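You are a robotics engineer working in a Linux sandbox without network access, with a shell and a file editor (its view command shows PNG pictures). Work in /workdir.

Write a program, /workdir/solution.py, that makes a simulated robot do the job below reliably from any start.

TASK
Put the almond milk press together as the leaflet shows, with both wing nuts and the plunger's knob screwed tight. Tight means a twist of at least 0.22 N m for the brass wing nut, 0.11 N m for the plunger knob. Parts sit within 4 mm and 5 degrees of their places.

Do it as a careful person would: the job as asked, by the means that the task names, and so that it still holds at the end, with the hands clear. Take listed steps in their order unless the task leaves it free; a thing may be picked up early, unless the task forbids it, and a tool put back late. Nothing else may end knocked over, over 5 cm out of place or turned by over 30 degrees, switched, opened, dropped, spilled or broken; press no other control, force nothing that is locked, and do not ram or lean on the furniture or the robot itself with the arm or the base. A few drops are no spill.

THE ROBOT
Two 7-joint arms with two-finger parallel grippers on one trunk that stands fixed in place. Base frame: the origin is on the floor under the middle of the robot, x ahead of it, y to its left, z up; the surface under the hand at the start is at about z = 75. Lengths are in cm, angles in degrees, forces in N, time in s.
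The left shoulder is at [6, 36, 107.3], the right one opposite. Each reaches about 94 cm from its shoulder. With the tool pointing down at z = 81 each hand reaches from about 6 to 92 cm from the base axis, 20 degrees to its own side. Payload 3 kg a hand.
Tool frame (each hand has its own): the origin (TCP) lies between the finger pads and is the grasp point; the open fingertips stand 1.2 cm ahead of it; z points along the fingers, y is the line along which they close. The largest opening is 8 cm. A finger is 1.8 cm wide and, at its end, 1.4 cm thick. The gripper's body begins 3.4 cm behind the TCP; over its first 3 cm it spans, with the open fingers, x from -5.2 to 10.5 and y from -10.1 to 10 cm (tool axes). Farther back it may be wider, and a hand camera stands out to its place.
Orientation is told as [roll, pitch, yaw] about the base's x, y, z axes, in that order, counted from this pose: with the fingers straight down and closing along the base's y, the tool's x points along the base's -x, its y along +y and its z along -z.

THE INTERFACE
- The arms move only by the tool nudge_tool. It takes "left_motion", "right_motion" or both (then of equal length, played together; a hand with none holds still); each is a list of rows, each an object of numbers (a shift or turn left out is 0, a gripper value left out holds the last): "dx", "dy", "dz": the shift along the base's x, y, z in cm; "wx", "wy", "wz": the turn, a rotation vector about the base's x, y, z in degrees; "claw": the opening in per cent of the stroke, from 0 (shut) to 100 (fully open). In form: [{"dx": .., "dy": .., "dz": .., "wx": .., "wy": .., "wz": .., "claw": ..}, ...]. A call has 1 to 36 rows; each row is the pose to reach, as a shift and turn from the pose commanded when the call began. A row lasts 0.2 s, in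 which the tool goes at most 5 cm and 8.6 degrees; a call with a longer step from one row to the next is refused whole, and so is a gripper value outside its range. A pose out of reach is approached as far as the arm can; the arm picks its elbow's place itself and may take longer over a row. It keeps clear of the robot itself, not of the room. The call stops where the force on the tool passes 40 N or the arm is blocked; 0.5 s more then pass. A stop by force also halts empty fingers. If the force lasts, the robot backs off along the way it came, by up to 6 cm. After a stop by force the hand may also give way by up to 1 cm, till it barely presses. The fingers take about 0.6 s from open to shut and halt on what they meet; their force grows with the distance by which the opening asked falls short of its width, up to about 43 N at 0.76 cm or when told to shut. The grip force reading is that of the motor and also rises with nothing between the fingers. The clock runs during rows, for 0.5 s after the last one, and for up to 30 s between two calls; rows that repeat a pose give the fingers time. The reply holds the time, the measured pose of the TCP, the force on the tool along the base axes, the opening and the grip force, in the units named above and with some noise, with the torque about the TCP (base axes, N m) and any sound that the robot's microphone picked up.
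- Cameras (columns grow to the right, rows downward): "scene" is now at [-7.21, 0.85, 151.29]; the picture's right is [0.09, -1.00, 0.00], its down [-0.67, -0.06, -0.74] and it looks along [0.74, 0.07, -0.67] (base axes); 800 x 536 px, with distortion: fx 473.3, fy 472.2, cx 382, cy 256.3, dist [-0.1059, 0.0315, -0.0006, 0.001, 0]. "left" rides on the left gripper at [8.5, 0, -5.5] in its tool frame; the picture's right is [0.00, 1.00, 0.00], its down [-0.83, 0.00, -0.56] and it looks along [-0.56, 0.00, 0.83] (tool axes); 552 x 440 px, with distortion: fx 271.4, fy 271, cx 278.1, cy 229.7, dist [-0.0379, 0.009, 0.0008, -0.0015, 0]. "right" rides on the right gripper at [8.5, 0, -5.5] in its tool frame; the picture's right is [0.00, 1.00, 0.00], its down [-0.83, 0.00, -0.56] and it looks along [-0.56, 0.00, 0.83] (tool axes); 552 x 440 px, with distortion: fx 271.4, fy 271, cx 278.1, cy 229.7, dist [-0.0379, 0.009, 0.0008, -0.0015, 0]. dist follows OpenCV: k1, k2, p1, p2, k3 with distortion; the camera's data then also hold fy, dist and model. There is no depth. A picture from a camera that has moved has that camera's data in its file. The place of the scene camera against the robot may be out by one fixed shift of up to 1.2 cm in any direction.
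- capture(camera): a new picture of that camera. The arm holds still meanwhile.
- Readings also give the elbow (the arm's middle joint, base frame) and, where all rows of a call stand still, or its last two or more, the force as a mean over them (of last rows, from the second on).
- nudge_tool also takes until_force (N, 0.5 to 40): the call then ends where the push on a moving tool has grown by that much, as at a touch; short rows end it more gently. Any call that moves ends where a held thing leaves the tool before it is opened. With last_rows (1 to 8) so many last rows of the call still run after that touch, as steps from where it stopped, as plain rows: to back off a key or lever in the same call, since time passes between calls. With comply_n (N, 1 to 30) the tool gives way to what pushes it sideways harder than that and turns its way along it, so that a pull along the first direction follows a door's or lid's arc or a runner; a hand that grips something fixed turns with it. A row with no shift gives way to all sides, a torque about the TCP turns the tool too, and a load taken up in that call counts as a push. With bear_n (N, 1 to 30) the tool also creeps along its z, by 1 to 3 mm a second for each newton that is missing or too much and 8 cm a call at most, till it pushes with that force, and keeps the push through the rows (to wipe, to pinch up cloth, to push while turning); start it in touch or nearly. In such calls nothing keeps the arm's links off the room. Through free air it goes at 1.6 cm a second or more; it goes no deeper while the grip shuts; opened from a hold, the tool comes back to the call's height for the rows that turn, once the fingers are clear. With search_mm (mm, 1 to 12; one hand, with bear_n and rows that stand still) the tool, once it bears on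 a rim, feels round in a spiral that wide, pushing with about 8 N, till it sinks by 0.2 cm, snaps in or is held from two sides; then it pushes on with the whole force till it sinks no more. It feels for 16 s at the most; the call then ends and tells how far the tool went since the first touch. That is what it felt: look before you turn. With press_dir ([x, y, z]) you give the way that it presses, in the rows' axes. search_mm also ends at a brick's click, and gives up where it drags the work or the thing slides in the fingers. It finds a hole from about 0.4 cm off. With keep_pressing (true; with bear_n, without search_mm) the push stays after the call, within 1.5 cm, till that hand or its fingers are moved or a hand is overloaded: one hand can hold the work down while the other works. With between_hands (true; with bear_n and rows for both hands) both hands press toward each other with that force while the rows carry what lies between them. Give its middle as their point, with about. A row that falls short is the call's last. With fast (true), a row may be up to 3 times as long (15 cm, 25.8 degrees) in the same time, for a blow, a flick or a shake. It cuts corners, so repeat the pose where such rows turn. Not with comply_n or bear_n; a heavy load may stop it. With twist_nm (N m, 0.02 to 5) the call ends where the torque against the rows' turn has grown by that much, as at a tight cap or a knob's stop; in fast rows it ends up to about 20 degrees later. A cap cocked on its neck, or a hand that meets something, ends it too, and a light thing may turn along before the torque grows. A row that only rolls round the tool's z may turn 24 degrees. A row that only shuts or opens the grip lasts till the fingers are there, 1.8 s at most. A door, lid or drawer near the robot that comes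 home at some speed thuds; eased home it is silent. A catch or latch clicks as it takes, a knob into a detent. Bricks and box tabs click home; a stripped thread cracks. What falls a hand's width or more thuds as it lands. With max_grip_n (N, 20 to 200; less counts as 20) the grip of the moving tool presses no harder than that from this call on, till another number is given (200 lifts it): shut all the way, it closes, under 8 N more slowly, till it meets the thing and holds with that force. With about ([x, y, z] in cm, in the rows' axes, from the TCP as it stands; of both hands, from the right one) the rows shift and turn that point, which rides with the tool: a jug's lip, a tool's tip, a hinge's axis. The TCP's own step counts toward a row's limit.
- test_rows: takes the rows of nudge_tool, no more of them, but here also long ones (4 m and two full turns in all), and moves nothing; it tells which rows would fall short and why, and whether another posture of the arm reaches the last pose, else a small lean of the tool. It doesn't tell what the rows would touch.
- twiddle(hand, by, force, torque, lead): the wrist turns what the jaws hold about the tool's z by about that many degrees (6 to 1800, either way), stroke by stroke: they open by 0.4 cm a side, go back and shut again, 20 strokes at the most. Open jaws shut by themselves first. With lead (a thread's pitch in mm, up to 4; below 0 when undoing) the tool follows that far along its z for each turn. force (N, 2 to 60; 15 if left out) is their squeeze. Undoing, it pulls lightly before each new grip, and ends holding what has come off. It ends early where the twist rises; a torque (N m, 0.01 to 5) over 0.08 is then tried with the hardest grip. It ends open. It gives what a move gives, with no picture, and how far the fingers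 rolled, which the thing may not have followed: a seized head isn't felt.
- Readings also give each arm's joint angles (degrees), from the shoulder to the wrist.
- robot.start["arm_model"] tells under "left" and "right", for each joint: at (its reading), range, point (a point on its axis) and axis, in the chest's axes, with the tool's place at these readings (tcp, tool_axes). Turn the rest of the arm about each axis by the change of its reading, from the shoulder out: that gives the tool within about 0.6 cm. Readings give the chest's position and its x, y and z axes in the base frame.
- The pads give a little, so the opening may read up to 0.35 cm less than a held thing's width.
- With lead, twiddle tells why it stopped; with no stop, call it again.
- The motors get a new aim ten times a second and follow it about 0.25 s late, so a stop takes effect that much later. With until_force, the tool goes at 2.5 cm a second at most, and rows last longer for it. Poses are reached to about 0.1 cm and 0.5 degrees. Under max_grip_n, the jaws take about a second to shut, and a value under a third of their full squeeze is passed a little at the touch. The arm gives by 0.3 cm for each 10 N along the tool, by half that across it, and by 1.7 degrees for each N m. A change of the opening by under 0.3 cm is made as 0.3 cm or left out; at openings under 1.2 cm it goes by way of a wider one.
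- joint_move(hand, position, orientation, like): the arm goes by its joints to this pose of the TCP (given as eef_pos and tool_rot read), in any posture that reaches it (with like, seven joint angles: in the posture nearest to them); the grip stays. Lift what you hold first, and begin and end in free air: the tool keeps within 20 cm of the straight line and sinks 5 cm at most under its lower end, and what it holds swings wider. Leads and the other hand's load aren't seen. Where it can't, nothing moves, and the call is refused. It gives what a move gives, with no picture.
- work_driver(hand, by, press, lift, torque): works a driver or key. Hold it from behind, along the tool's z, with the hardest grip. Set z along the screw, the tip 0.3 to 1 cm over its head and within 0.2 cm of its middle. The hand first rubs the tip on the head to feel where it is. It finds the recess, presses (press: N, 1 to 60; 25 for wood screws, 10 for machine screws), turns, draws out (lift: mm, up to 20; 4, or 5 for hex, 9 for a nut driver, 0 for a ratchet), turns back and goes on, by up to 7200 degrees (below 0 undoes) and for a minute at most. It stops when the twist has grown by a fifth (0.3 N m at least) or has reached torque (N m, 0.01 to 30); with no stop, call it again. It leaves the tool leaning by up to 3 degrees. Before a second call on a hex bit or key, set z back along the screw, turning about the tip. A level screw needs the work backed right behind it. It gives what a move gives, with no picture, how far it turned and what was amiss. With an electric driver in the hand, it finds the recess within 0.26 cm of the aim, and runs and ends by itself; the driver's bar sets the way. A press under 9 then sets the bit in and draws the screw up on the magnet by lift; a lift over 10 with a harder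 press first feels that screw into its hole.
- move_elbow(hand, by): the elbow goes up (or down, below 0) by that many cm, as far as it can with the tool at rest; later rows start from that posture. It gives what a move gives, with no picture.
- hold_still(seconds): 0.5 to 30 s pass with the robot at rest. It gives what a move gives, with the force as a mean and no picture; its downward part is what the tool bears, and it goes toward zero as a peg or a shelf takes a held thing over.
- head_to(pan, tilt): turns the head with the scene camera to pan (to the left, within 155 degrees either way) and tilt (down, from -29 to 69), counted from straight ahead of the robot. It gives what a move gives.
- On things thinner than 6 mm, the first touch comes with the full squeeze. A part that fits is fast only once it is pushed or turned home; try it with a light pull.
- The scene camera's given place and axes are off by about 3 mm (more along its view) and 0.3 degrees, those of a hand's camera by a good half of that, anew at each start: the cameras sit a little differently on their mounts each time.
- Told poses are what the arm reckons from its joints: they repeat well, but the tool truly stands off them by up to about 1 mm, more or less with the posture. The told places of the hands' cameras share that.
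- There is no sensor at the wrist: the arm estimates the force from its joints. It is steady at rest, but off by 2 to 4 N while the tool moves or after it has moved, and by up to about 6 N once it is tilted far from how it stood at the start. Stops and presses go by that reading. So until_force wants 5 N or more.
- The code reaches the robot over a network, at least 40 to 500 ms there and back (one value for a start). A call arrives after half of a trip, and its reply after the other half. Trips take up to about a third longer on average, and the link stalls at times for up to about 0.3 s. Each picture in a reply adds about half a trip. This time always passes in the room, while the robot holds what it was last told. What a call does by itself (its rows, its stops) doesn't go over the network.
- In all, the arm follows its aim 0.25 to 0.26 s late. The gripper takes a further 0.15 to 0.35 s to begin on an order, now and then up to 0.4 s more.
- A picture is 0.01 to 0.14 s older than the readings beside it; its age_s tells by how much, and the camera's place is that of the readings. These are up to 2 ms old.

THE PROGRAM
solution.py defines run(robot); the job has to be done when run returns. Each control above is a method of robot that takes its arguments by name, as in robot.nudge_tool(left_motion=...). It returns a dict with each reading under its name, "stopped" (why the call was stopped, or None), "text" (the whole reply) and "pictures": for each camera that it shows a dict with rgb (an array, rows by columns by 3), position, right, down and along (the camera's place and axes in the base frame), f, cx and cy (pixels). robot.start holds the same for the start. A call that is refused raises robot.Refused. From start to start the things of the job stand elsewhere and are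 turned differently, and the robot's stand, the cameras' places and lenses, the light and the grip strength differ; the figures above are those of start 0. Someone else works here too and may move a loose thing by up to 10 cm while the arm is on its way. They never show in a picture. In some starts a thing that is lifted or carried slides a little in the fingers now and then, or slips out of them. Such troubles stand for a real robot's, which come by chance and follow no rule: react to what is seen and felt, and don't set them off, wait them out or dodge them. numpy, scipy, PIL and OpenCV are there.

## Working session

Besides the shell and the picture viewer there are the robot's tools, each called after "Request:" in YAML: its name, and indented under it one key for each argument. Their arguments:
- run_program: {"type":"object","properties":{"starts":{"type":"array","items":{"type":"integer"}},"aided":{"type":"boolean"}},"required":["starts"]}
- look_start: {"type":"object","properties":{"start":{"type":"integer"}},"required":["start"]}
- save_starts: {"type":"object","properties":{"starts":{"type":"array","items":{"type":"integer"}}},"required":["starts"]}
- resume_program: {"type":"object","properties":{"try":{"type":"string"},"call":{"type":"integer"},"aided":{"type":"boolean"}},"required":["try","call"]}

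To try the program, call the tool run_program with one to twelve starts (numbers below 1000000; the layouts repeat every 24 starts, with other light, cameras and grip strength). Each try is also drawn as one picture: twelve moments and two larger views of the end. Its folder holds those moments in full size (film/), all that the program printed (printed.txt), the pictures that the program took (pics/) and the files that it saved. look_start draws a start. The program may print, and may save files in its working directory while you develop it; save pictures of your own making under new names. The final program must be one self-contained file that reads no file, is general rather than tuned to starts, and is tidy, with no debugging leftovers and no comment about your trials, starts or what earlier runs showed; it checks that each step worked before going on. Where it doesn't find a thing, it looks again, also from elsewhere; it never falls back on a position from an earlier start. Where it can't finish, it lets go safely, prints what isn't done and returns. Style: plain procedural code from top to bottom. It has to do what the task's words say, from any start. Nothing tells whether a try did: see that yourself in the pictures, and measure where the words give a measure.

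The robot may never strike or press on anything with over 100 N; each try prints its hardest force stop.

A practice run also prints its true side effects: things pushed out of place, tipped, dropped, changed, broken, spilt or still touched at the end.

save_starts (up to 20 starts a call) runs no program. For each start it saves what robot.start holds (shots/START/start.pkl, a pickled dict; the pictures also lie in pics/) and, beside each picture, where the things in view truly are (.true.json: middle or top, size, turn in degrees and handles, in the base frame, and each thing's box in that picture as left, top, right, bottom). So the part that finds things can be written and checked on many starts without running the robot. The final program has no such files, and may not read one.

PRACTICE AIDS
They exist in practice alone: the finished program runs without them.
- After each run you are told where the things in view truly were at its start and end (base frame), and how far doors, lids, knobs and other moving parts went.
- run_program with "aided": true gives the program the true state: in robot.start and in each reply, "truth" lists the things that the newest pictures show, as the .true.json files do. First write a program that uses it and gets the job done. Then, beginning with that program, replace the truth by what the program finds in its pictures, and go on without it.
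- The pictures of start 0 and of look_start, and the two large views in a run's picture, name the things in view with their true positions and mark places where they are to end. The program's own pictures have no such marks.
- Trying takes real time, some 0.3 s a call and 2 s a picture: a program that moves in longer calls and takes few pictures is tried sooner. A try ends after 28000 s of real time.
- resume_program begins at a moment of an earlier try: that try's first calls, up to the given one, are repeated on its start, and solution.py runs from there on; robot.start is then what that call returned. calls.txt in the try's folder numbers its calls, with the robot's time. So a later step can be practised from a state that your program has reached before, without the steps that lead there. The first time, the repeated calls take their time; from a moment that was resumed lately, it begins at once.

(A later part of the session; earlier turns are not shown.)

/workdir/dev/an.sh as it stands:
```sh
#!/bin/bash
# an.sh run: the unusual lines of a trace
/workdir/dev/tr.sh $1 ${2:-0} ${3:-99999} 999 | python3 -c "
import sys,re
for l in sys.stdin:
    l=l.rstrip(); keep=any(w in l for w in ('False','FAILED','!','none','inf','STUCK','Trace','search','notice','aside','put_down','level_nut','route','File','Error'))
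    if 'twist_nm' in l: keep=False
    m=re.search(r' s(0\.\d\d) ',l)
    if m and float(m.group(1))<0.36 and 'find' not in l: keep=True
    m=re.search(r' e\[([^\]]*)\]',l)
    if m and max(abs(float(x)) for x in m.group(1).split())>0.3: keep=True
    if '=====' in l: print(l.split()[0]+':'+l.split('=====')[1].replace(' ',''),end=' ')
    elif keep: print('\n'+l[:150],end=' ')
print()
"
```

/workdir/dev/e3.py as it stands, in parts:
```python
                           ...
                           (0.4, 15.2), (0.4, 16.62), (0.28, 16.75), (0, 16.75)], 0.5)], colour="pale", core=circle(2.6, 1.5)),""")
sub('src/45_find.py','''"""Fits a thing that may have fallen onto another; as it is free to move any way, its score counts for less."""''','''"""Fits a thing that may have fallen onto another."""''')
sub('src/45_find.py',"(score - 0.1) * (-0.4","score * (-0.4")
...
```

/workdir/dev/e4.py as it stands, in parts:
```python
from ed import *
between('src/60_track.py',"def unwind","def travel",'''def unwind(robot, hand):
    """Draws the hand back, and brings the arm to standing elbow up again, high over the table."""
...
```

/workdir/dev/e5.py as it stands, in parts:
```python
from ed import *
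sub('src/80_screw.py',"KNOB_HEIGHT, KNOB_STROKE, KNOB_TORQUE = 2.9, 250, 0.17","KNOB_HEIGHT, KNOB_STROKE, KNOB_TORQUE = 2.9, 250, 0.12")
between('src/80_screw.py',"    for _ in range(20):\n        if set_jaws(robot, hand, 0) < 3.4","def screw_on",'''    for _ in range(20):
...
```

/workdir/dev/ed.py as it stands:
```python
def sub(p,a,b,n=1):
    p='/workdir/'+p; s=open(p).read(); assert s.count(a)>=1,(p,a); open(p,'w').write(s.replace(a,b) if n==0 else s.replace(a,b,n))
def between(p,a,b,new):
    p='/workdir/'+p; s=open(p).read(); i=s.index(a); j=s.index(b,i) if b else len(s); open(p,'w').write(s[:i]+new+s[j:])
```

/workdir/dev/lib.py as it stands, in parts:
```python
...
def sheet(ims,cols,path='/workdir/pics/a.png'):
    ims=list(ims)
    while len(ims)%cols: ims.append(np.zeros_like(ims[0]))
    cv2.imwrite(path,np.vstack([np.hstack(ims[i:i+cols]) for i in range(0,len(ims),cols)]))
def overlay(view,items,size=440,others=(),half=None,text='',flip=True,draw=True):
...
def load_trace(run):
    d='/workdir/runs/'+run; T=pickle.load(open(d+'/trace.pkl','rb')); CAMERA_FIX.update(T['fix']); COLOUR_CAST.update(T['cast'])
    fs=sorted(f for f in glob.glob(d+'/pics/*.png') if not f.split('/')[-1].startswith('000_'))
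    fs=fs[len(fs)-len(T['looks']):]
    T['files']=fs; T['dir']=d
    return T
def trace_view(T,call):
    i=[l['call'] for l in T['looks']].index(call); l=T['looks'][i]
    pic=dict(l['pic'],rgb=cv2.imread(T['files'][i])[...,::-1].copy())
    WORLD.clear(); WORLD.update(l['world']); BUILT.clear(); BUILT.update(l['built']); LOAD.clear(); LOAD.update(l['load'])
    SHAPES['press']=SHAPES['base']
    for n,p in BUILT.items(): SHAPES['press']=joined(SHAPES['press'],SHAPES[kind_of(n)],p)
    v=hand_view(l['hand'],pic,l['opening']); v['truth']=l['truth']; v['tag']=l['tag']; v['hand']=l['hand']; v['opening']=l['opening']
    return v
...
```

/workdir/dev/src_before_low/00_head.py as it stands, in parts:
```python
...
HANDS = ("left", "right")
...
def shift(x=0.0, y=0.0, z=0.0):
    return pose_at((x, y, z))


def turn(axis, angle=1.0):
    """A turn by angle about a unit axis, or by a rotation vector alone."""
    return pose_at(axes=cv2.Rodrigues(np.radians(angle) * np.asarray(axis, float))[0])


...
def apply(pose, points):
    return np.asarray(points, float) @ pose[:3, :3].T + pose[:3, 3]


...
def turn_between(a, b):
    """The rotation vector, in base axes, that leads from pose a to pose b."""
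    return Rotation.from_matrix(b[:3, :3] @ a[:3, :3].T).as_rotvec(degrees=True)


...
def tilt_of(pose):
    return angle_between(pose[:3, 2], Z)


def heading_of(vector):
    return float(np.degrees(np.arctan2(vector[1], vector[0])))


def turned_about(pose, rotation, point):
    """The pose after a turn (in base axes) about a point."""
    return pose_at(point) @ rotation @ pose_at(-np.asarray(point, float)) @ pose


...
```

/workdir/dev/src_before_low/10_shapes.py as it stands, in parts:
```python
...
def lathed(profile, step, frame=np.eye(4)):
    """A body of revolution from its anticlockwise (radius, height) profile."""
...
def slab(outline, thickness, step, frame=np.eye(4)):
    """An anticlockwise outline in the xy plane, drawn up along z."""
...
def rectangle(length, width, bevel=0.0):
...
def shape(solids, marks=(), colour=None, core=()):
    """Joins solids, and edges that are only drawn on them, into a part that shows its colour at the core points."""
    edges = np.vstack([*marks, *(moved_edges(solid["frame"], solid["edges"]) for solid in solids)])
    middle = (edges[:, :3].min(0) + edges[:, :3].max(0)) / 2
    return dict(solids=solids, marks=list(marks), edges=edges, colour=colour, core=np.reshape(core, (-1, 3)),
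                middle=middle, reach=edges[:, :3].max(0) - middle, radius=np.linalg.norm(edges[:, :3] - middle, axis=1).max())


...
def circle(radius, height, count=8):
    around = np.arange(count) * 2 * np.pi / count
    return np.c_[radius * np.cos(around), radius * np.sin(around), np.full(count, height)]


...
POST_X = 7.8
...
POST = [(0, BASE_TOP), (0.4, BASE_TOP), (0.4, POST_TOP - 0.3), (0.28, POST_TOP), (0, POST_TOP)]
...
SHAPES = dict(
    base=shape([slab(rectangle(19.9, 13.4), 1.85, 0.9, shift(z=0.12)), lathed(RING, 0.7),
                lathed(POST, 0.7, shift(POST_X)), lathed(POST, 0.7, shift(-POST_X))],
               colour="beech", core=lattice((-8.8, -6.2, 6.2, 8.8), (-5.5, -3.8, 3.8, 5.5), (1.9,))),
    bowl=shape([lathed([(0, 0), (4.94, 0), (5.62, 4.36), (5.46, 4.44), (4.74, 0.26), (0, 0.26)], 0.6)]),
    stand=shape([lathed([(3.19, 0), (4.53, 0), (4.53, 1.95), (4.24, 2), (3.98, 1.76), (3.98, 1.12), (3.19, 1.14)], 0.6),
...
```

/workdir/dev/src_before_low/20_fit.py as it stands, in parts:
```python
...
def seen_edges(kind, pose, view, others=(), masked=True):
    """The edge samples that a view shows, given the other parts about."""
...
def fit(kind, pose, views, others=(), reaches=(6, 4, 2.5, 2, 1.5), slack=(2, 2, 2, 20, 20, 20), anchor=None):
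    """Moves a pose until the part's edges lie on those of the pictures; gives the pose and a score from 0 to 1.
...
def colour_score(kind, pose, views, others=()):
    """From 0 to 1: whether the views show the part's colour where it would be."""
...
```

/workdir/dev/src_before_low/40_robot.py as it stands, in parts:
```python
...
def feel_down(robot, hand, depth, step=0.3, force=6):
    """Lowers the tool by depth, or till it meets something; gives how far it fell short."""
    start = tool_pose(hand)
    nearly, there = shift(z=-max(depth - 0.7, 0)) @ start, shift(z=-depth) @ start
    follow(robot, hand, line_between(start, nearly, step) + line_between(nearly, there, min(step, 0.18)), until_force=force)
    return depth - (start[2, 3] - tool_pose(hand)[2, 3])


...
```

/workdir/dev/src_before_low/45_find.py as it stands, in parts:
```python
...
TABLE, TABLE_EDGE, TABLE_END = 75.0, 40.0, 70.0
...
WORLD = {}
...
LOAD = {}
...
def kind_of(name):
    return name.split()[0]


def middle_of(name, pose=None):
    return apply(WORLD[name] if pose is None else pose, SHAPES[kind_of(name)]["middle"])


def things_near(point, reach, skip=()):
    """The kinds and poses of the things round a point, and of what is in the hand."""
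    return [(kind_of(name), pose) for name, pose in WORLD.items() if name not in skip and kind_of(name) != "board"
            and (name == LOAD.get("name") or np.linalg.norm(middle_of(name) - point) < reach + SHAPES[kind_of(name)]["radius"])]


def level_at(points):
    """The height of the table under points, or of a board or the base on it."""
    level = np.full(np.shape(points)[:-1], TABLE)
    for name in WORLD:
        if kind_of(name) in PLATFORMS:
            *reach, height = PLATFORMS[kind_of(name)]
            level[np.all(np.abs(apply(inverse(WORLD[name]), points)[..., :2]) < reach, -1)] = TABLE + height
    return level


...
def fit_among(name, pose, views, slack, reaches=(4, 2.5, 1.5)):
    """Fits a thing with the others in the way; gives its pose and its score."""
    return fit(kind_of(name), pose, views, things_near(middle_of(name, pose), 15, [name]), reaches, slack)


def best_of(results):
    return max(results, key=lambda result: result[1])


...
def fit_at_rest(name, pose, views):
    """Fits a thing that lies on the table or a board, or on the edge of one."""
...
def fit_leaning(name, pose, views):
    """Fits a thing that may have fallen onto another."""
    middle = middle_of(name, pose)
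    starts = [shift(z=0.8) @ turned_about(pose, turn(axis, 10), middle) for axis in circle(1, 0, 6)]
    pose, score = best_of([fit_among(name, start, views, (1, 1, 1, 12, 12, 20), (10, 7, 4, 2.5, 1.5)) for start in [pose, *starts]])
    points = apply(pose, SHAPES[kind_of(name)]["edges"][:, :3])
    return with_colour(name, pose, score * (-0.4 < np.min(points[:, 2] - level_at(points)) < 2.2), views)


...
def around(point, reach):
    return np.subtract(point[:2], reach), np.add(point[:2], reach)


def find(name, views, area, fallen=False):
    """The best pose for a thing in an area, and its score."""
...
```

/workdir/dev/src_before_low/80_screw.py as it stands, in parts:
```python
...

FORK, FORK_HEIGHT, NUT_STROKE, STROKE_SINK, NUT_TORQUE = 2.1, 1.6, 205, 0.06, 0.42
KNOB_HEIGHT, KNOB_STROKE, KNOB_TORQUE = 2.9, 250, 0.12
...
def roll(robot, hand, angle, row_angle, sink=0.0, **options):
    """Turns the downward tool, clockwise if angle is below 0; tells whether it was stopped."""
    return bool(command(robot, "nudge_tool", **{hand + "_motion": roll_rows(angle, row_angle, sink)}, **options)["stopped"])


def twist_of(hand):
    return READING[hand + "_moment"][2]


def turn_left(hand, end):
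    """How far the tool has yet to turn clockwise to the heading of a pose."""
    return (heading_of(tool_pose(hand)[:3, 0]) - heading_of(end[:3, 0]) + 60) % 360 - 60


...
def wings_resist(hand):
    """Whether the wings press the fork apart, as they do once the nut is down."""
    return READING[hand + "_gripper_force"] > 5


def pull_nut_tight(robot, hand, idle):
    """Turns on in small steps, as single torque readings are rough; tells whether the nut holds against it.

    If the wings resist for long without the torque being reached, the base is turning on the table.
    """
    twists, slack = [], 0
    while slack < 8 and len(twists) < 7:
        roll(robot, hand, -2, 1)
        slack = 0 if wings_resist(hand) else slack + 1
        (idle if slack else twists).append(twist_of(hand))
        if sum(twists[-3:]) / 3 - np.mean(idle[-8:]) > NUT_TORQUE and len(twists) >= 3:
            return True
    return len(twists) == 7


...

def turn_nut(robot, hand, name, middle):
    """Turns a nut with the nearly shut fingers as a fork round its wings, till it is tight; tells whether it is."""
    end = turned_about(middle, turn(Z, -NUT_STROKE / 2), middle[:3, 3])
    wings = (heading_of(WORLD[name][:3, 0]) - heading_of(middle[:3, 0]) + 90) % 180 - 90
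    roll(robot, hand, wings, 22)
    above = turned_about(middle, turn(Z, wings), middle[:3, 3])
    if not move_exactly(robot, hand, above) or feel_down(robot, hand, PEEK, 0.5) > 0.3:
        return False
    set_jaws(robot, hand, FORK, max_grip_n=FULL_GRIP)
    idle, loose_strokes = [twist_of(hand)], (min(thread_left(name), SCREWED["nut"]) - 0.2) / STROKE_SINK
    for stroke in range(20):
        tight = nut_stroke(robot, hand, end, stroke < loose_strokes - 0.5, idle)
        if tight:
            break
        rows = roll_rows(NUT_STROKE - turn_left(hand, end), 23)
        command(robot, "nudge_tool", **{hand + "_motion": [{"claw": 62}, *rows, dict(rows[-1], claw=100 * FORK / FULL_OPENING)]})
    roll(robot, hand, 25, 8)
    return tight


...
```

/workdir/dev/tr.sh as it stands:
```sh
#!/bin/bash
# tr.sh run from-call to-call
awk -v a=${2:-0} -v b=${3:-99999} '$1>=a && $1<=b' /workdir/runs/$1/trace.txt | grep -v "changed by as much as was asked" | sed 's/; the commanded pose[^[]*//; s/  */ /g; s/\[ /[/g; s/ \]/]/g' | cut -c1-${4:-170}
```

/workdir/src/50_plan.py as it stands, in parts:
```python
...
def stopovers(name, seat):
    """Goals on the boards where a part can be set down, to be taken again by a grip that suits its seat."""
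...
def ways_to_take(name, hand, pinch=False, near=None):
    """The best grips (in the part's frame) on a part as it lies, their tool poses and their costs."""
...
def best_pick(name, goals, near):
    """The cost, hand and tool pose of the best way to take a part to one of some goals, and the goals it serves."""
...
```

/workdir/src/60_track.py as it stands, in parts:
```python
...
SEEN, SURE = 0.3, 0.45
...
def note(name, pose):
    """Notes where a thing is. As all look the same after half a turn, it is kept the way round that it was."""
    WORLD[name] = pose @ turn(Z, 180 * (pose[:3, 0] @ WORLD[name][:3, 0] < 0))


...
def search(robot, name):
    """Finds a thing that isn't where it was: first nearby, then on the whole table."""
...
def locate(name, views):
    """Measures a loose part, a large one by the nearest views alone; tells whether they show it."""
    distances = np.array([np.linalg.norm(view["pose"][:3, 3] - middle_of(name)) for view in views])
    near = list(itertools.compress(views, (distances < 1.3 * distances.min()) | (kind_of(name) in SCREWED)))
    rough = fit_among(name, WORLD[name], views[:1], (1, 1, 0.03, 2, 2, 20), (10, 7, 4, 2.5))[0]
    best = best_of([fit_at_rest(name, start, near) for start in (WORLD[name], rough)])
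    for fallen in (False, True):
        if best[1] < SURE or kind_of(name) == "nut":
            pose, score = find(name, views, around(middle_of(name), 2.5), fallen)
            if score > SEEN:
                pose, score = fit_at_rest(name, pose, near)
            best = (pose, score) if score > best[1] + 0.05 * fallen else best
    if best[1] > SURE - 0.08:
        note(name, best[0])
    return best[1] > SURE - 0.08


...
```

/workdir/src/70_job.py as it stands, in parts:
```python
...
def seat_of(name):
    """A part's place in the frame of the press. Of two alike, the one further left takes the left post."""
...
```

View /workdir/pics/a.png

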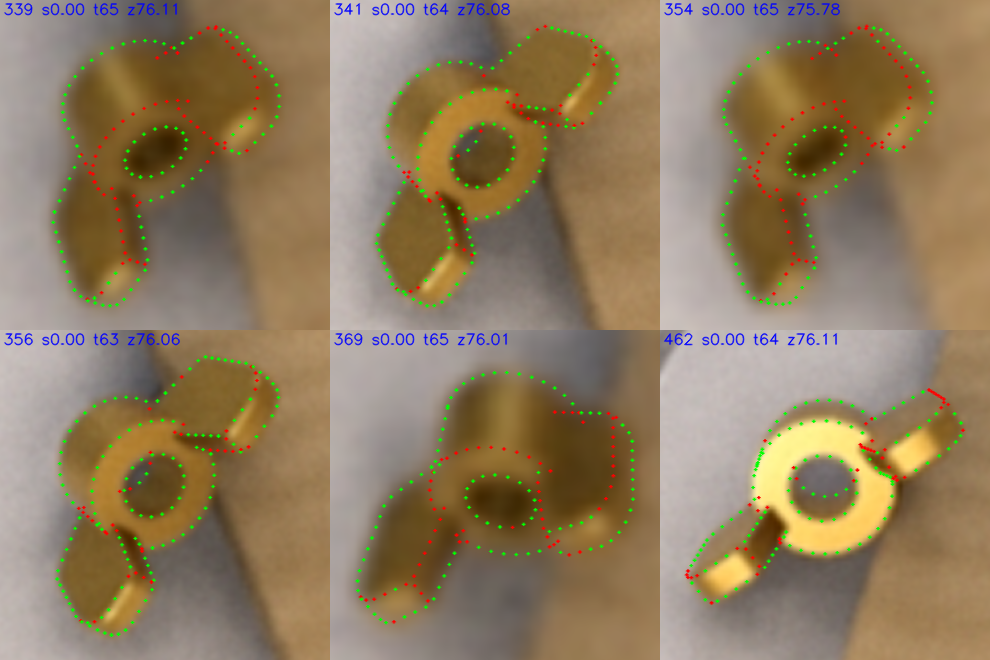

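```bash
cd /workdir; cat > dev/e1.py <<'E'
from ed import *
sub('src/45_find.py','''def level_at(points):
    """The height of the table under points, or of a board or the base on it."""''','''def level_at(points, inset=0.0):
    """The height of the table under points, or of a board or the base if they lie that far within its edge."""''')
sub('src/45_find.py','[..., :2]) < reach, -1)] = TABLE + height','[..., :2]) + inset < reach, -1)] = TABLE + height')
sub('src/45_find.py','level_at(points)) < 2.2)','level_at(points, 0.8)) < 2.2)')
between('src/80_screw.py','def pull_nut_tight(','def turn_nut(','''def pull_nut_tight(robot, hand, idle, twists):
    """Turns on in small steps, as single torque readings are rough; tells whether the nut holds against it.

    The readings are added to idle or to twists. If the wings resist for long without the torque being reached,
    the base is turning on the table.
    """
    slack = 0
    while slack < 8:
        slack = 0 if wings_resist(hand) else slack + 1
        (idle if slack else twists).append(twist_of(hand))
        if len(twists) > 10 or (len(twists) > 2 and np.mean(sorted(twists)[-3:]) - np.mean(idle[-8:]) > NUT_TORQUE):
            return True
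        roll(robot, hand, -2, 1)
    return False


def nut_stroke(robot, hand, end, loose, idle, twists):
    """Turns the fork to the heading of a pose, step by step unless the nut is loose; tells whether it came tight."""
    for _ in range(20):
        angle = turn_left(hand, end) if loose else min(turn_left(hand, end), 14)
        if angle < 5:
            break
        stopped = roll(robot, hand, -angle, 23 if loose else 7, STROKE_SINK * angle / NUT_STROKE, twist_nm=0.45)
        loose = False
        if not stopped and not wings_resist(hand):
            idle.append(twist_of(hand))
        elif pull_nut_tight(robot, hand, idle, twists):
            return True
    return False


''')
sub('src/80_screw.py','idle, loose_strokes = [twist_of(hand)], (min','idle, twists = [twist_of(hand)], []\n    loose_strokes = (min')
sub('src/80_screw.py','loose_strokes - 0.5, idle)','loose_strokes - 0.5, idle, twists)')
sub('src/80_screw.py','205, 0.06, 0.42','205, 0.06, 0.44')
sub('src/40_robot.py','min(step, 0.18)','min(step, 0.12)')
E
cd dev; python3 e1.py; cd ..; cat > dev/t15.py <<'E'
exec(open('/workdir/dev/lib.py').read())
T=load_trace('035_start53')
for a,b in ((339,341),(354,356),(369,371)):
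    va=trace_view(T,a); vb=trace_view(T,b); t=time.time()
    print(locate('nut 2',[va,vb]),middle_of('nut 2'),tilt_of(WORLD['nut 2']),time.time()-t)
print([ (h,ways_to_take('nut 2',h,p)[2][:1]) for h in HANDS for p in (False,True)])
print(best_pick('nut 2',stopovers('nut 2',seat_of('nut 2')),{})[:2])
T=load_trace('035_start41'); ims=[]
for c in (57,128,228):
    v=trace_view(T,c); t=[t for t in v['truth'] if t['name']=='press base'][0]; print(t['centre'],t['yaw'],WORLD['press'][:3,3],heading_of(WORLD['press'][:3,0]))
    o=things_near(middle_of('press'),15,['press'])
    p,s=fit_at_rest('press',WORLD['press'],[v]); ims.append(overlay(v,[('press',p)],500,o,text='%d s%.2f %s'%(c,s,p[:2,3])))
    p,s=fit_at_rest('press',shift(*t['centre'][:2],75)@turn(Z,t['yaw']+180),[v]); ims.append(overlay(v,[('press',p)],500,o,text='%d s%.2f %s'%(c,s,p[:2,3])))
sheet(ims[::2]+ims[1::2],3)
E
python3 dev/t15.py
```

```text
False [48.444 13.68  75.834] 87.68265862621482 2.2749693393707275
False [48.518 13.469 75.819] 74.08501789410681 2.146191358566284
False [48.381 13.472 76.131] 69.87990469003938 2.3422884941101074
[('left', array([0.882])), ('left', array([2.64])), ('right', array([0.804])), ('right', array([2.312]))]
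(np.float64(9.24224838375866), 'right')
[65.6, -4.4, 84.0] -98.0 [65.878 -4.364 75.   ] 81.17918387699399
[65.6, -4.4, 84.0] -98.0 [65.857 -4.551 75.   ] 81.17883432250723
[65.6, -4.4, 84.0] -98.0 [65.923 -4.479 75.   ] 79.68521502175247
```

View /workdir/pics/a.png

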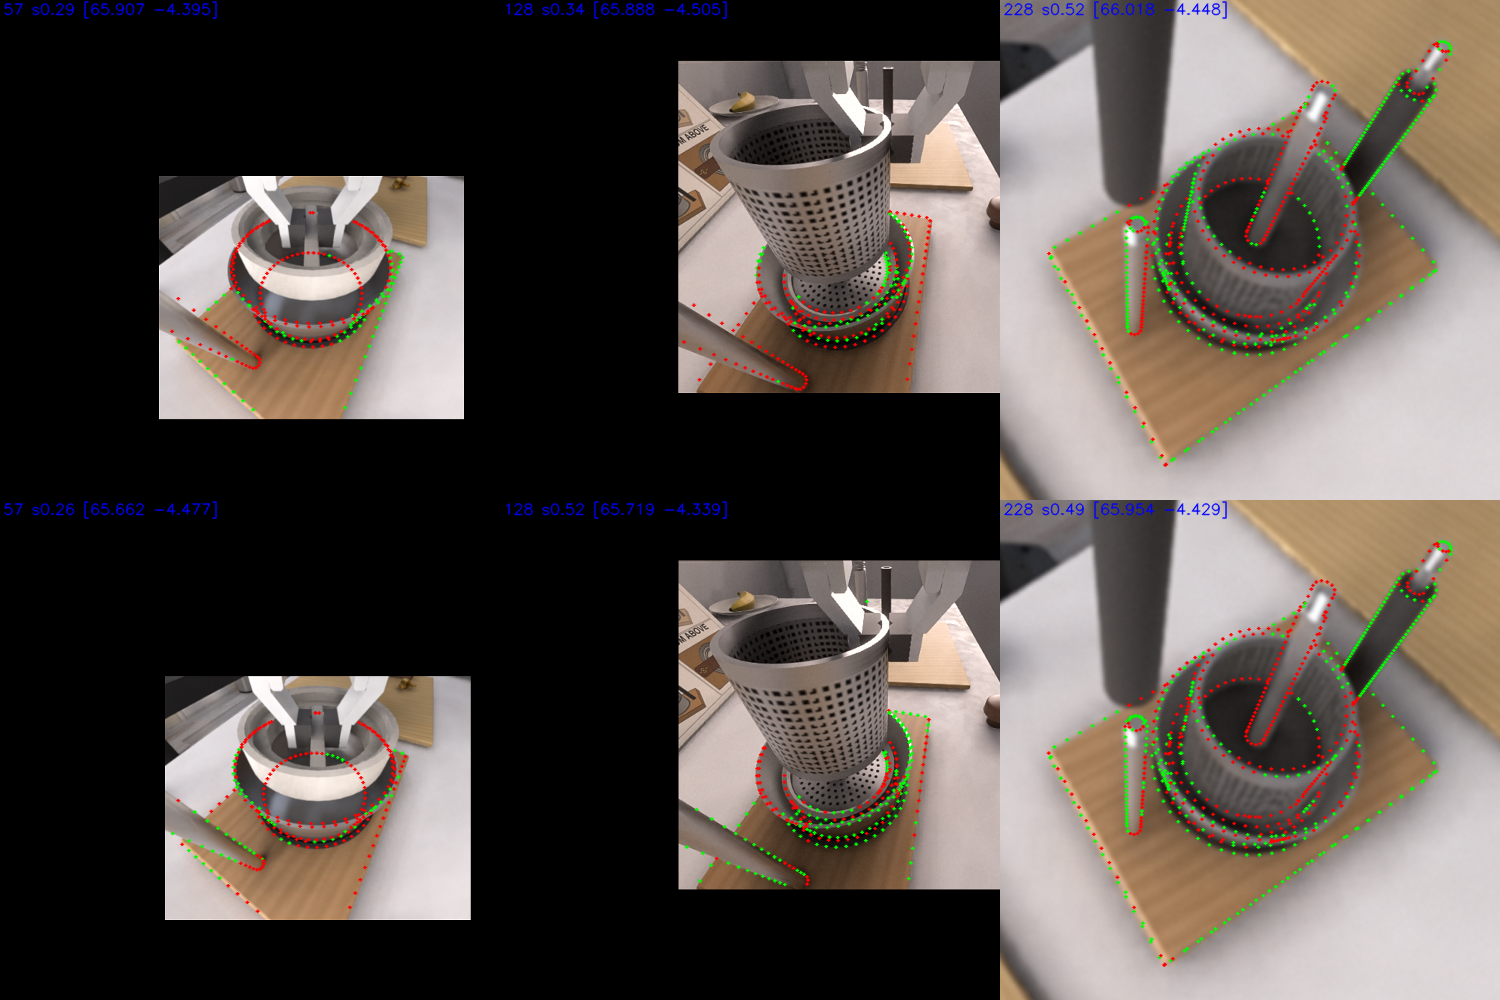

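```bash
cd /workdir; python3 - <<'E'
import glob,re,numpy as np
np.set_printoptions(precision=2,suppress=True)
for f in sorted(glob.glob('runs/03[245]_*/trace.txt')):
    E=np.array([[float(x) for x in m.group(1).split()] for l in open(f) if 'locate_press True' in l and (m:=re.search(r' e\[([^\]]*)\]',l))])
    print(f[5:17].replace('start','').strip('/'),np.median(E,0)[:2],np.abs(E).max(0)[:2],end=' | ')
E
cat > dev/t15.py <<'E'
exec(open('/workdir/dev/lib.py').read())
SHAPES['plate']=shape([slab(rectangle(19.9, 13.4), 1.85, 0.9, shift(z=0.12))])
SHAPES['posts']=shape([lathed(POST, 0.4, shift(POST_X)), lathed(POST, 0.4, shift(-POST_X))])
print()
for run in ('035_start41','035_start52','034_start38'):
    T=load_trace(run)
    for l in [l for l in T['looks'] if l['tag']=='hover'][:5]:
        v=trace_view(T,l['call']); t=[t for t in v['truth'] if t['name']=='press base'][0]
        P=shift(*t['centre'][:2],75)@turn(Z,t['yaw']+180); o=things_near(middle_of('press'),15,['press'])+[('press',P)]
        r=[fit(k,P,[v],o,(5,4,2.5,1.5),(0.5,0.5,z,0.02,0.02,3)) for k,z in (('plate',.003),('plate',.5),('posts',.003))]
        print(run,l['call'],l['hand'][0],(v['pose'][:3,3]-P[:3,3]).round(),*['%s %.1f s%.2f'%((p[:3,3]-P[:3,3]).round(2),turn_between(P,p)[2],s) for p,s in r],t['size'] if 'size' in t else '')
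E
python3 dev/t15.py
```

```text
032_32 [-0.13  0.07] [0.3  0.22] | 032_33 [-0.11  0.19] [0.22 0.48] | 032_42 [-0.1   0.04] [0.24 0.19] | 032_43 [ 0.12 -0.06] [0.23 0.14] | 032_44 [ 0.02 -0.12] [0.13 0.21] | 032_45 [-0.04 -0.06] [0.26 0.31] | 032_46 [ 0.01 -0.1 ] [0.13 0.21] | 032_47 [0.1  0.03] [0.2  0.11] | 034_32 [-0.08  0.09] [0.18 0.22] | 034_36 [-0.06 -0.1 ] [0.21 0.18] | 034_37 [-0.06  0.05] [0.16 0.29] | 034_38 [-0.01 -0.09] [0.15 0.2 ] | 034_39 [-0.08 -0.02] [0.24 0.18] | 034_42 [-0.13 -0.02] [0.3  0.18] | 034_44 [-0.03 -0.12] [0.13 0.2 ] | 034_47 [0.06 0.  ] [0.19 0.12] | 035_40 [0.06 0.01] [0.16 0.13] | 035_41 [ 0.22 -0.06] [0.43 0.29] | 035_48 [ 0.07 -0.08] [0.18 0.25] | 035_49 [-0.05  0.12] [0.26 0.52] | 035_50 [-0.13  0.04] [0.2  0.13] | 035_51 [-0.06 -0.15] [0.14 0.28] | 035_52 [0.04 0.09] [0.18 0.21] | 035_53 [-0.06  0.04] [0.19 0.17] | 035_54 [ 0.04 -0.1 ] [0.21 0.25] | 035_55 [0.01 0.07] [0.12 0.21] | 035_57 [ 0.17 -0.08] [0.35 0.25] | 035_67 [ 0.   -0.05] [0.19 0.15] | 
035_start41 27 l [-7.  8. 32.] [ 0.01 -0.01  0.  ] -0.6 s0.67 [-0.02 -0.02  0.13] -0.5 s0.66 [ 0.09  0.09 -0.  ] -0.6 s0.48 [20.0, 13.5, 18.0]
035_start41 54 r [ 3. -8. 29.] [ 0.31 -0.17  0.  ] -0.8 s0.72 [ 0.3  -0.16  0.09] -0.8 s0.75 [ 0.05 -0.06  0.  ] 0.7 s0.37 [20.0, 13.5, 18.0]
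035_start41 77 r [-5. -7. 29.] [ 0.08 -0.05  0.  ] -0.9 s0.66 [ 0.07 -0.05 -0.11] -0.9 s0.67 [ 0.02 -0.01 -0.  ] -0.1 s0.10 [20.0, 13.5, 18.0]
035_start41 100 r [ 5. -9. 31.] [ 0.26 -0.2   0.  ] -1.0 s0.73 [ 0.26 -0.24  0.05] -0.9 s0.73 [ 0.02 -0.12  0.  ] 0.7 s0.36 [20.0, 13.5, 18.0]
035_start41 128 l [-4.  9. 19.] [0.06 0.13 0.  ] -0.7 s0.90 [0.06 0.15 0.01] -0.7 s0.90 [0.03 0.07 0.  ] 0.1 s0.91 [20.0, 13.5, 18.0]
035_start52 44 l [-9.  5. 32.] [-0.02  0.2   0.  ] -0.2 s0.76 [-0.02  0.2   0.07] -0.2 s0.77 [0.02 0.15 0.  ] -0.3 s0.30 [20.0, 13.5, 18.0]
035_start52 86 l [-8.  3. 29.] [0.01 0.13 0.  ] -0.2 s0.78 [0.02 0.13 0.02] -0.2 s0.78 [0.05 0.1  0.  ] -0.3 s0.31 [20.0, 13.5, 18.0]
035_start52 114 r [-7.  5. 29.] [0.17 0.14 0.  ] -0.5 s0.77 [0.17 0.14 0.01] -0.5 s0.77 [ 0.08  0.03 -0.  ] -0.7 s0.41 [20.0, 13.5, 18.0]
035_start52 137 r [  1. -11.  30.] [-0.12  0.17  0.  ] -0.4 s0.91 [-0.09  0.1   0.1 ] -0.3 s0.92 [-0.05  0.14  0.  ] -0.0 s0.38 [20.0, 13.5, 18.0]
035_start52 160 r [ 6. -4. 41.] [0.04 0.09 0.  ] -0.5 s0.71 [0.04 0.09 0.01] -0.5 s0.71 [-0.04  0.08 -0.  ] -0.6 s0.37 [20.0, 13.5, 18.0]
034_start38 27 l [-7.  7. 32.] [-0.07 -0.13  0.  ] 0.2 s0.76 [-0.08 -0.13  0.01] 0.2 s0.76 [-0.08 -0.11 -0.  ] 0.2 s0.45 [20.0, 13.5, 18.0]
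034_start38 54 r [ 5. -7. 29.] [ 0.11 -0.1   0.  ] 0.5 s0.75 [ 0.11 -0.1   0.06] 0.5 s0.75 [ 0.07 -0.08 -0.  ] 0.7 s0.41 [20.0, 13.5, 18.0]
034_start38 81 l [-3.  8. 29.] [-0.09 -0.14 -0.  ] 0.2 s0.77 [-0.09 -0.15 -0.02] 0.2 s0.77 [-0.07 -0.16 -0.  ] 0.2 s0.40 [20.0, 13.5, 18.0]
034_start38 107 r [ 5. -9. 32.] [ 0.11 -0.07  0.  ] 0.2 s0.69 [ 0.1  -0.14  0.11] 0.4 s0.70 [ 0.01 -0.06  0.  ] 0.7 s0.38 [20.0, 13.5, 18.0]
034_start38 129 r [-3.  4. 39.] [ 0.02 -0.01 -0.  ] -0.1 s0.76 [ 0.   -0.04 -0.17] -0.1 s0.79 [ 0.05 -0.06 -0.  ] -0.2 s0.52 [20.0, 13.5, 18.0]
```

```bash
cd /workdir; cat > dev/t15.py <<'E'
exec(open('/workdir/dev/lib.py').read())
T=load_trace('035_start53')
trace_view(T,462); P=WORLD['nut 2']
for a,b in ((339,341),(354,356),(369,371)):
    va=trace_view(T,a); vb=trace_view(T,b); V=[va,vb]
    for st in (P,WORLD['nut 2']):
        p,s=fit_among('nut 2',st,V,(1,1,1,12,12,20),(4,2.5,1.5)); pts=apply(p,SHAPES['nut']['edges'][:,:3])
        print(a,'s%.2f'%s,middle_of('nut',p),'t%.0f'%tilt_of(p),[round(np.min(pts[:,2]-level_at(pts,i)),2) for i in (0,.8,1.5,3)],fit_leaning('nut 2',st,V)[1],colour_score('nut',p,V))
print(WORLD['board 1'][:3,3],heading_of(WORLD['board 1'][:3,0]))
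E
python3 dev/t15.py; grep -h "find board" runs/035_start53/trace.txt runs/035_start41/trace.txt runs/035_start54/trace.txt runs/035_start57/trace.txt
```

```text
339 s0.60 [48.483 13.631 76.154] t64 [np.float64(-0.35), np.float64(-0.06), np.float64(-0.06), np.float64(-0.06)] 0.6081995402618152 1.0
339 s0.25 [48.473 13.72  75.811] t86 [np.float64(-0.41), np.float64(-0.22), np.float64(-0.1), np.float64(-0.1)] 0.3125073002897442 0.8252204060554504
354 s0.59 [48.473 13.65  76.171] t64 [np.float64(-0.26), np.float64(-0.05), np.float64(-0.05), np.float64(-0.05)] 0.5880237064680736 1.0
354 s0.30 [48.563 13.664 75.61 ] t75 [np.float64(-0.89), np.float64(-0.47), np.float64(-0.47), np.float64(-0.47)] 0.5927929855619215 0.949889063835144
369 s0.60 [48.532 13.656 76.129] t64 [np.float64(-0.49), np.float64(-0.09), np.float64(-0.09), np.float64(-0.09)] 0.6092633477523121 0.7066882848739624
369 s0.17 [48.392 13.539 76.063] t72 [np.float64(-0.21), np.float64(-0.06), np.float64(-0.06), np.float64(-0.06)] 0.3080392157694068 0.27595579624176025
[63.697 24.262 75.   ] 89.92477233379066
  12   12.0 find board 1 s0.52 [63.7 24.3 75.4] t0
  12   12.0 find board 2 s0.63 [ 63.7 -34.6  75.4] t0
  12   10.4 find board 1 s0.77 [63.3 24.5 75.4] t0
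  12   10.4 find board 2 s0.61 [ 65.  -36.   75.4] t0
  12   11.2 find board 1 s0.67 [68.6 29.4 75.4] t0
  12   11.2 find board 2 s0.73 [ 68.8 -29.7  75.4] t0
  12   11.3 find board 1 s0.66 [68.9 34.3 75.4] t0
  12   11.3 find board 2 s0.61 [ 69.1 -24.1  75.4] t0
```

```bash
cd /workdir; cat > dev/e1.py <<'E'
from ed import *
sub('src/45_find.py','''    middle = middle_of(name, pose)
    starts = [shift(z=0.8) @ turned_about(pose, turn(axis, 10), middle) for axis in circle(1, 0, 6)]
''','''    middle, leans = middle_of(name, pose), [(0.3, 22), (0.4, 40)] if kind_of(name) == "nut" else [(0.8, 10)]
    starts = [shift(z=lift) @ turned_about(pose, turn(axis, angle), middle) for lift, angle in leans for axis in circle(1, 0, 8)]
''')
E
cd dev; python3 e1.py; cd ..; cat > dev/t15.py <<'E'
exec(open('/workdir/dev/lib.py').read())
T=load_trace('035_start53')
for a,b in ((339,341),(354,356),(369,371),(384,386),(399,401)):
    va=trace_view(T,a); vb=trace_view(T,b); t=time.time()
    print(locate('nut 2',[va,vb]),middle_of('nut 2'),tilt_of(WORLD['nut 2']),time.time()-t)
va=trace_view(T,347); vb=trace_view(T,350); p,s=find('nut 2',[va,vb],around((48,13),17),True); print(s,middle_of('nut',p),tilt_of(p))
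E
python3 dev/t15.py; cat > dev/t16.py <<'E'
exec(open('/workdir/dev/lib.py').read())
from multiprocessing import Pool
def job(run):
    T=load_trace(run); out=[]
    for l in T['looks']:
        if l['tag'] not in ('line_up','check_seated','measure_on_press','hover'): continue
        v=trace_view(T,l['call']); t=[t for t in v['truth'] if t['name']=='press base']
        if not t: continue
        c=np.array(t[0]['centre'][:2])
        if LOAD: WORLD[LOAD['name']]=v['tool']@LOAD['grip']
        if np.linalg.norm(WORLD['press'][:2,3]-c)>0.8 or len(seen_edges('press',WORLD['press'],v,things_near(middle_of('press'),15,['press'])))<100: continue
        p,s=fit_at_rest('press',WORLD['press'],[v]); t0=time.time()
        m=middle_of('press',p)
        st=[shift(x,y)@turned_about(p,turn(Z,a),m) for x,y,a in ((.3,0,0),(-.3,0,0),(0,.3,0),(0,-.3,0),(0,0,2),(0,0,-2))]
        q,r=best_of([fit_among('press',x,[v],(0.5,0.5,0.003,0.02,0.02,3),(4,2.5,1.5)) for x in st])
        out.append((run,l['call'],l['tag'],s,r,np.linalg.norm(p[:2,3]-c),np.linalg.norm(q[:2,3]-c),time.time()-t0))
    return out
if __name__=='__main__':
    with Pool(6) as P: R=sum(P.map(job,['035_start41','035_start49','035_start57','032_start33','035_start51','034_start37']),[])
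    print(len(R),np.mean([r[-1] for r in R]))
    for r in R:
        if r[4]>r[3]+0.03: print('%s %d %s s %.2f>%.2f e %.2f>%.2f'%r[:-1])
E
OMP_NUM_THREADS=1 python3 dev/t16.py
```

```text
True [48.485 13.635 76.15 ] 63.77038950295937 2.700648307800293
False [48.518 13.469 75.819] 74.08501789410681 2.646533250808716
True [48.536 13.656 76.132] 64.13741245190606 2.8821868896484375
False [48.435 13.493 76.181] 70.99644669612586 2.8351235389709473
True [48.672 13.62  76.457] 72.05474318493128 2.8122715950012207
0.5004533776227248 [48.522 13.471 75.83 ] 73.3337391664406
236 2.3542214783571533
035_start41 54 hover s 0.38>0.47 e 0.28>0.32
035_start41 154 hover s 0.41>0.46 e 0.23>0.21
035_start41 157 line_up s 0.39>0.45 e 0.25>0.17
035_start41 349 hover s 0.39>0.44 e 0.29>0.26
035_start41 352 line_up s 0.45>0.49 e 0.26>0.23
035_start41 362 check_seated s 0.43>0.46 e 0.26>0.23
035_start41 539 measure_on_press s 0.42>0.47 e 0.25>0.35
035_start41 690 hover s 0.47>0.51 e 0.13>0.06
035_start49 59 line_up s 0.31>0.39 e 0.23>0.22
035_start49 109 hover s 0.46>0.55 e 0.15>0.34
035_start49 285 check_seated s 0.34>0.37 e 0.32>0.11
035_start49 470 hover s 0.34>0.39 e 0.12>0.35
035_start49 617 measure_on_press s 0.48>0.51 e 0.05>0.24
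035_start57 53 line_up s 0.48>0.52 e 0.19>0.16
035_start57 60 check_seated s 0.47>0.50 e 0.16>0.14
035_start51 226 check_seated s 0.16>0.43 e 0.11>0.15
034_start37 182 check_seated s 0.52>0.56 e 0.05>0.04
```

```bash
cd /workdir; cat > dev/e1.py <<'E'
from ed import *
sub('src/60_track.py','''    if best[1] > SURE - 0.08:
        note(name, best[0])''','''    if best[1] < SURE and kind_of(name) == "nut":
        best = best_of([best, fit_leaning(name, best[0], views), fit_leaning(name, WORLD[name], views)])
    if best[1] > SURE - 0.08:
        note(name, best[0])''')
E
cd dev; python3 e1.py; cd ..; python3 dev/t15.py; for s in 40 49 50 51 52 55 57 67; do echo "## $s"; dev/an.sh 035_start$s | grep -v -E "cost inf - goals|best_goal final False|set_aside -> None *$|cross_over FAILED|hover -> False *$|search -> None *$" | cut -c1-130; done
```

```text
True [48.485 13.635 76.15 ] 63.77038950295937 2.6170780658721924
True [48.482 13.673 76.141] 62.96886260101473 3.6794495582580566
True [48.536 13.656 76.132] 64.13741245190606 2.926474094390869
True [48.546 13.665 76.116] 58.030715498403524 4.241006135940552
True [48.54  13.69  76.111] 64.19757016871061 4.074857950210571
0.5004533776227248 [48.522 13.471 75.83 ] 73.3337391664406
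## 40
12:bowl 37:stand 63:disc 87:cylinder 110:plunger 132:sleeve1 159:sleeve2 187:crossbar 215:nut1 355:nut2 
 371 624.6 set_aside -> None 518:knob 
## 49
12:bowl 
 16 52.5 notice_changes ['stand'] 
 29 72.7 notice_changes ['nut 2'] 
 31 75.6 measure_load True s0.69 w0.42 bowl@[70. -4.8 99.3] t0 e[-0.05 0.33 0.17] T0 grip [0.3 4.86 2.53 -0.01 0.16 -0.99] 
 41 88.2 check_seated True s0.55 bowl@[70. -4.6 79.8] t1 e[-0.04 0.4 0.36] T0 off [0.1 0.03 0.34] 41:stand 
 43 95.1 notice_changes ['stand', 'nut 2'] 
 59 121.6 locate_press True s0.31 press@[69.8 -4.9 84.1] t0 e[-0.21 0.09 0.06] T0 yaw 89.4 
 66 131.8 locate_press False s0.31 press@[69.8 -4.9 84.1] t0 e[-0.21 0.09 0.06] T0 yaw 89.4 66:disc 93:cylinder 
 107 207.4 measure_load True s0.30 w0.40 cylinder@[55.8 -9.2 82.7] t0 e[0.08 0.17 0.04] T0 grip [0.66 3.82 3.34 -0.21 0.01 -0.98] 
 109 212.3 measure_load True s0.30 w0.40 cylinder@[70.1 -5. 100.8] t0 e[0.21 0.03 0.05] T0 grip [0.68 3.81 3.33 -0.21 0.01 -0.98] 
 112 217.1 measure_load True s0.29 w0.40 cylinder@[70. -5.1 84.] t1 e[0.2 -0.01 0.03] T0 grip [0.64 3.81 3.36 -0.19 0.01 -0.98] 
 119 225.6 check_seated True s0.29 cylinder@[69.9 -4.9 82.7] t1 e[0.12 0.15 -0.02] T0 off [0.1 0.11 -0.] 119:plunger 145:sleeve1 
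 166 315.9 ! right {'bear_n': 10, 'search_mm': 3, 'press_dir': [0, 0, -1]} [] F [-0.3, -0.5, 1.5] z 97.3 170:sleeve2 
 175 338.3 notice_changes ['crossbar'] 
 186 353.2 measure_load True s0.93 w1.70 sleeve 2@[71.9 28.4 86.6] t1 e[0.17 0.39 0.22] T1 grip [0.18 -0.11 5.72 0.01 -0.01 -1.] 
 188 361.1 ! left {} stopped in row 22 (left hand): the held thing left the tool['heard: thud'] F [-0.5, -0.1, 0.4] z 108.54 
 205 387.9 ! left {} stopped in row 4 (left hand): the held thing left the tool[] F [0.6, -0.6, -0.2] z 90.58 
 222 415.1 measure_load True s0.91 w1.79 sleeve 2@[70.8 8.3 85.6] t0 e[-0.03 -0.31 0.23] T0 grip [0.1 -0.18 5.67 0.01 0. -1.] 
 228 427.1 measure_load True s0.84 w1.79 sleeve 2@[70.1 3. 100.7] t0 e[0.26 0.35 0.2] T0 grip [0.07 -0.17 5.69 0.01 0. -1.] 236:cr
 239 450.7 notice_changes ['crossbar'] 
 251 468.4 ! left {} stopped in row 5 (left hand): the held thing left the tool[] F [-1.2, -0.6, 1.2] z 83.33 
 273 501.9 measure_load True s0.84 w3.55 crossbar@[70.1 -4.7 97.2] t0 e[-0.12 0.32 0.19] T0 grip [3.78 -0.13 0.57 -0. 0.01 -1.] 
 281 515.7 ! left {'bear_n': 10, 'search_mm': 3, 'press_dir': [0, 0, -1]} stopped in row 3 (left hand): it sank and bears again, o
 285 520.5 locate_press True s0.34 press@[69.9 -4.7 84.1] t0 e[-0.07 0.31 0.06] T0 yaw 90.4 285:nut1 
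 299 556.9 measure_load False s0.20 w1.39 nut 1@[66.6 -18.9 79.5] t124 e[0.58 0.49 -0.14] T85 grip [-0.73 -0.09 1.16 0.64 -0.18 0.
 305 583.3 set_aside -> None 436:nut2 
 444 832.6 locate True s0.71 nut 2@[56.1 8.3 75.9] t91 e[-0.06 0.33 0.12] T90 
 451 847.8 measure_load False s0.25 w1.76 nut 2@[56.1 8.3 79.9] t91 e[0.31 0.32 0.13] T90 grip [-0. 0.54 0.59 0. 1. 0.01] 
 458 873.8 notice_changes ['nut 2'] 
 460 877.8 locate True s0.29 nut 2@[61.1 16. 76.8] t91 e[-0.02 0.14 0.01] T90 
 470 896.5 measure_load True s0.57 w3.59 nut 2@[70. 2.9 96.8] t1 e[0.2 0.04 0.46] T0 grip [-0.43 -0.16 0.74 0.95 0. -0.32] 
 470 896.5 locate_press True s0.35 press@[70.1 -5. 84.1] t0 e[0.11 0.05 0.06] T0 yaw 89.8 
 473 900.5 measure_load True s0.59 w3.59 nut 2@[70.1 2.8 94.6] t1 e[0.21 0.06 0.41] T1 grip [-0.39 -0.16 0.71 0.95 0.01 -0.33] 
 473 900.5 locate_press True s0.34 press@[70.1 -5.1 84.1] t0 e[0.14 0.02 0.06] T0 yaw 90.0 
 479 926.0 ! left {'bear_n': 10, 'search_mm': 3, 'press_dir': [0, 0, -1]} [] F [-0.8, 2.2, 11.0] z 94.44 
 485 934.0 locate_press True s0.34 press@[70.2 -5. 84.1] t0 e[-0.26 -0.52 0.06] T0 yaw 91.3 
 485 934.0 check_seated False s0.54 nut 2@[71. 3.2 93.4] t1 e[0.25 -0.07 -0.01] T0 off [0.42 -0.89 0.] 
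 488 944.6 find nut 2 none 
 488 944.6 find nut 2 none 
 488 944.6 locate True s0.00 nut 2@[70.7 3.5 93.4] t0 e[0.01 0.2 0.02] T0 
 497 961.8 notice_changes ['press'] 
 502 980.3 locate_press True s0.48 press@[70.3 -4.3 84.1] t0 e[-0.11 -0.33 0.06] T0 yaw 89.6 
 508 989.4 locate_press True s0.50 press@[70.3 -4.3 84.1] t0 e[-0.12 -0.33 0.06] T0 yaw 89.8 
 534 1029.8 pull_nut_tight -> False 617:knob 
## 50
12:bowl 34:stand 58:disc 82:cylinder 108:plunger 131:sleeve1 154:sleeve2 178:crossbar 203:nut1 
 210 391.8 locate True s0.32 nut 1@[60.3 -48. 75.7] t89 e[-0.13 0.03 -0.07] T90 340:nut2 465:knob 
## 51
12:bowl 37:stand 63:disc 84:cylinder 
 96 195.8 take -> False 
 98 198.2 notice_changes ['cylinder'] 120:plunger 143:sleeve1 170:sleeve2 196:crossbar 
 222 429.6 ! left {'bear_n': 10, 'search_mm': 3, 'press_dir': [0, 0, -1]} stopped in row 3 (left hand): it sank and bears again, o
 389 774.7 measure_load True s0.52 w1.06 nut 2@[59.4 8.2 79.7] t138 e[-0.34 -0.54 0.19] T90 grip [-0.18 -0.1 1.13 0.46 -0.09 0.88]
 389 774.7 best_goal none 
 394 787.5 put_down -> None 
 419 827.2 search -> None 551:knob 
## 52
12:bowl 
 25 69.8 ! left {} stopped in row 4 (left hand): the held thing left the tool[] F [2.6, -1.0, -0.1] z 98.15 
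 31 78.5 search -> None 54:stand 
 67 138.5 ! left {} stopped in row 8 (left hand): the held thing left the tool['heard: thud'] F [0.8, 0.4, 0.7] z 97.12 
 73 146.1 search -> None 96:disc 124:cylinder 147:plunger 168:sleeve1 192:sleeve2 
 206 391.8 ! left {} stopped in row 4 (left hand): the held thing left the tool[] F [0.5, -0.2, -0.9] z 91.45 
 212 399.7 search -> None 236:crossbar 
 249 469.4 ! left {} stopped in row 12 (left hand): the held thing left the tool['heard: thud'] F [2.6, 0.0, -0.7] z 96.93 
 255 477.2 search -> None 280:nut1 
 296 566.5 set_aside -> None 432:nut2 566:knob 
## 55
12:bowl 
 25 61.5 measure_load True s0.28 w0.40 bowl@[85.5 2.5 82.] t1 e[0.1 0.19 -0.11] T1 grip [0.49 5.06 2.88 -0.2 0.16 -0.97] 
 27 65.2 measure_load True s0.26 w0.40 bowl@[75. -15.1 99.4] t0 e[0.14 0.13 -0.17] T0 grip [0.48 5.06 2.89 -0.2 0.16 -0.97] 
 30 70.2 measure_load True s0.26 w0.40 bowl@[75. -14.9 80.5] t0 e[0.16 0.12 -0.09] T0 grip [0.48 5.03 2.88 -0.2 0.16 -0.97] 
 30 70.2 locate_press True s0.26 press@[75. -14.9 84.1] t0 e[-0.03 0.13 0.06] T0 yaw 90.0 
 36 77.5 locate_press True s0.26 press@[75. -14.9 84.1] t0 e[-0.03 0.13 0.06] T0 yaw 90.0 36:stand 
 52 106.0 measure_load True s0.32 w0.70 stand@[74.9 -14.9 98.] t0 e[0.05 0.05 0.02] T0 grip [0.01 0. 0.42 -0. -0.01 -1.] 62:disc 8
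 207 341.5 ! left {'bear_n': 10, 'search_mm': 3, 'press_dir': [0, 0, -1]} stopped in row 3 (left hand): it sank and bears again, o
 226 381.9 measure_load False s0.29 w1.50 nut 1@[91.1 -46.4 79.8] t91 e[-1.09 1.13 -0.13] T91 grip [-0.06 -0.34 0.94 0.75 0.5 0.43
 233 404.0 notice_changes ['nut 1'] 358:nut2 
 364 616.4 locate True s0.22 nut 2@[61.9 27.9 76.7] t90 e[0. 0.07 -0.13] T90 512:knob 
## 57
12:bowl 37:stand 
 50 96.8 measure_load True s0.32 w0.72 stand@[68.6 5.2 98.1] t0 e[0.13 -0.09 0.05] T0 grip [0.09 -0. 0.47 -0. 0. -1.] 
 53 101.5 measure_load True s0.33 w0.72 stand@[68.6 5.3 83.2] t0 e[0.11 -0.11 -0.02] T0 grip [0.06 0.01 0.48 0. 0. -1.] 60:disc 87
 99 174.6 take -> False 
 101 179.5 notice_changes ['cylinder'] 124:plunger 147:sleeve1 
 160 267.4 locate_press True s0.67 press@[68.8 5.3 84.1] t0 e[0.35 -0.04 0.06] T0 yaw 90.4 
 163 270.4 locate_press True s0.65 press@[68.7 5.2 84.1] t0 e[0.34 -0.08 0.06] T0 yaw 90.6 171:sleeve2 198:crossbar 224:nut1 
 227 379.4 ! joints nudge_tool right [-119. -26.3 105.3 102.8 44.5 70.6 92.1] [20.69, -25.9, 134.71] 
 239 398.1 ! joints nudge_tool right [-62.4 -49.2 45. 132.1 32.5 87.7 88.7] [1.92, -15.51, 132.4] 
 240 400.9 ! joints joint_move right [5.8 10.7 -6.5 90.3 1.2 79. 118.6] [19.91, -35.5, 136.8] 
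 374 604.6 measure_on_press True s0.64 nut 1@[68.8 -2.7 92.7] t1 e[0.33 -0.17 0.1] T0 z 91.67 374:nut2 501:knob 
## 67
12:bowl 37:stand 60:disc 83:cylinder 108:plunger 131:sleeve1 158:sleeve2 185:crossbar 
 211 365.6 ! left {'bear_n': 10, 'search_mm': 3, 'press_dir': [0, 0, -1]} stopped in row 3 (left hand): it sank and bears again, o
 214 375.6 ! left {'bear_n': 10, 'search_mm': 3, 'press_dir': [0, 0, -1]} stopped in row 3 (left hand): it sank and bears again, o
 217 385.2 ! left {'bear_n': 10, 'search_mm': 3, 'press_dir': [0, 0, -1]} stopped in row 3 (left hand): it sank and bears again, o
 223 392.8 check_seated False s0.42 crossbar@[65.3 -8.6 91.5] t2 e[0.3 -0.02 -1.19] T8 off [0.01 -0.21 0.72] 
 229 409.8 find crossbar none 
 229 409.8 find crossbar none 
 229 409.8 locate True s0.00 crossbar@[65.3 -8.5 91.5] t2 e[0.26 0.05 -1.19] T8 
 236 421.9 measure_load True s0.36 w3.60 crossbar@[65.2 -8.7 96.1] t5 e[0.12 -0.08 -0.48] T8 grip [3.77 -0.05 0.94 0.12 0.01 -0.99
 249 447.6 ! right {'bear_n': 10, 'search_mm': 3, 'press_dir': [0, 0, -1]} stopped in row 3 (right hand): it sank and bears again,
 399 711.1 set_aside -> None 551:knob 
```

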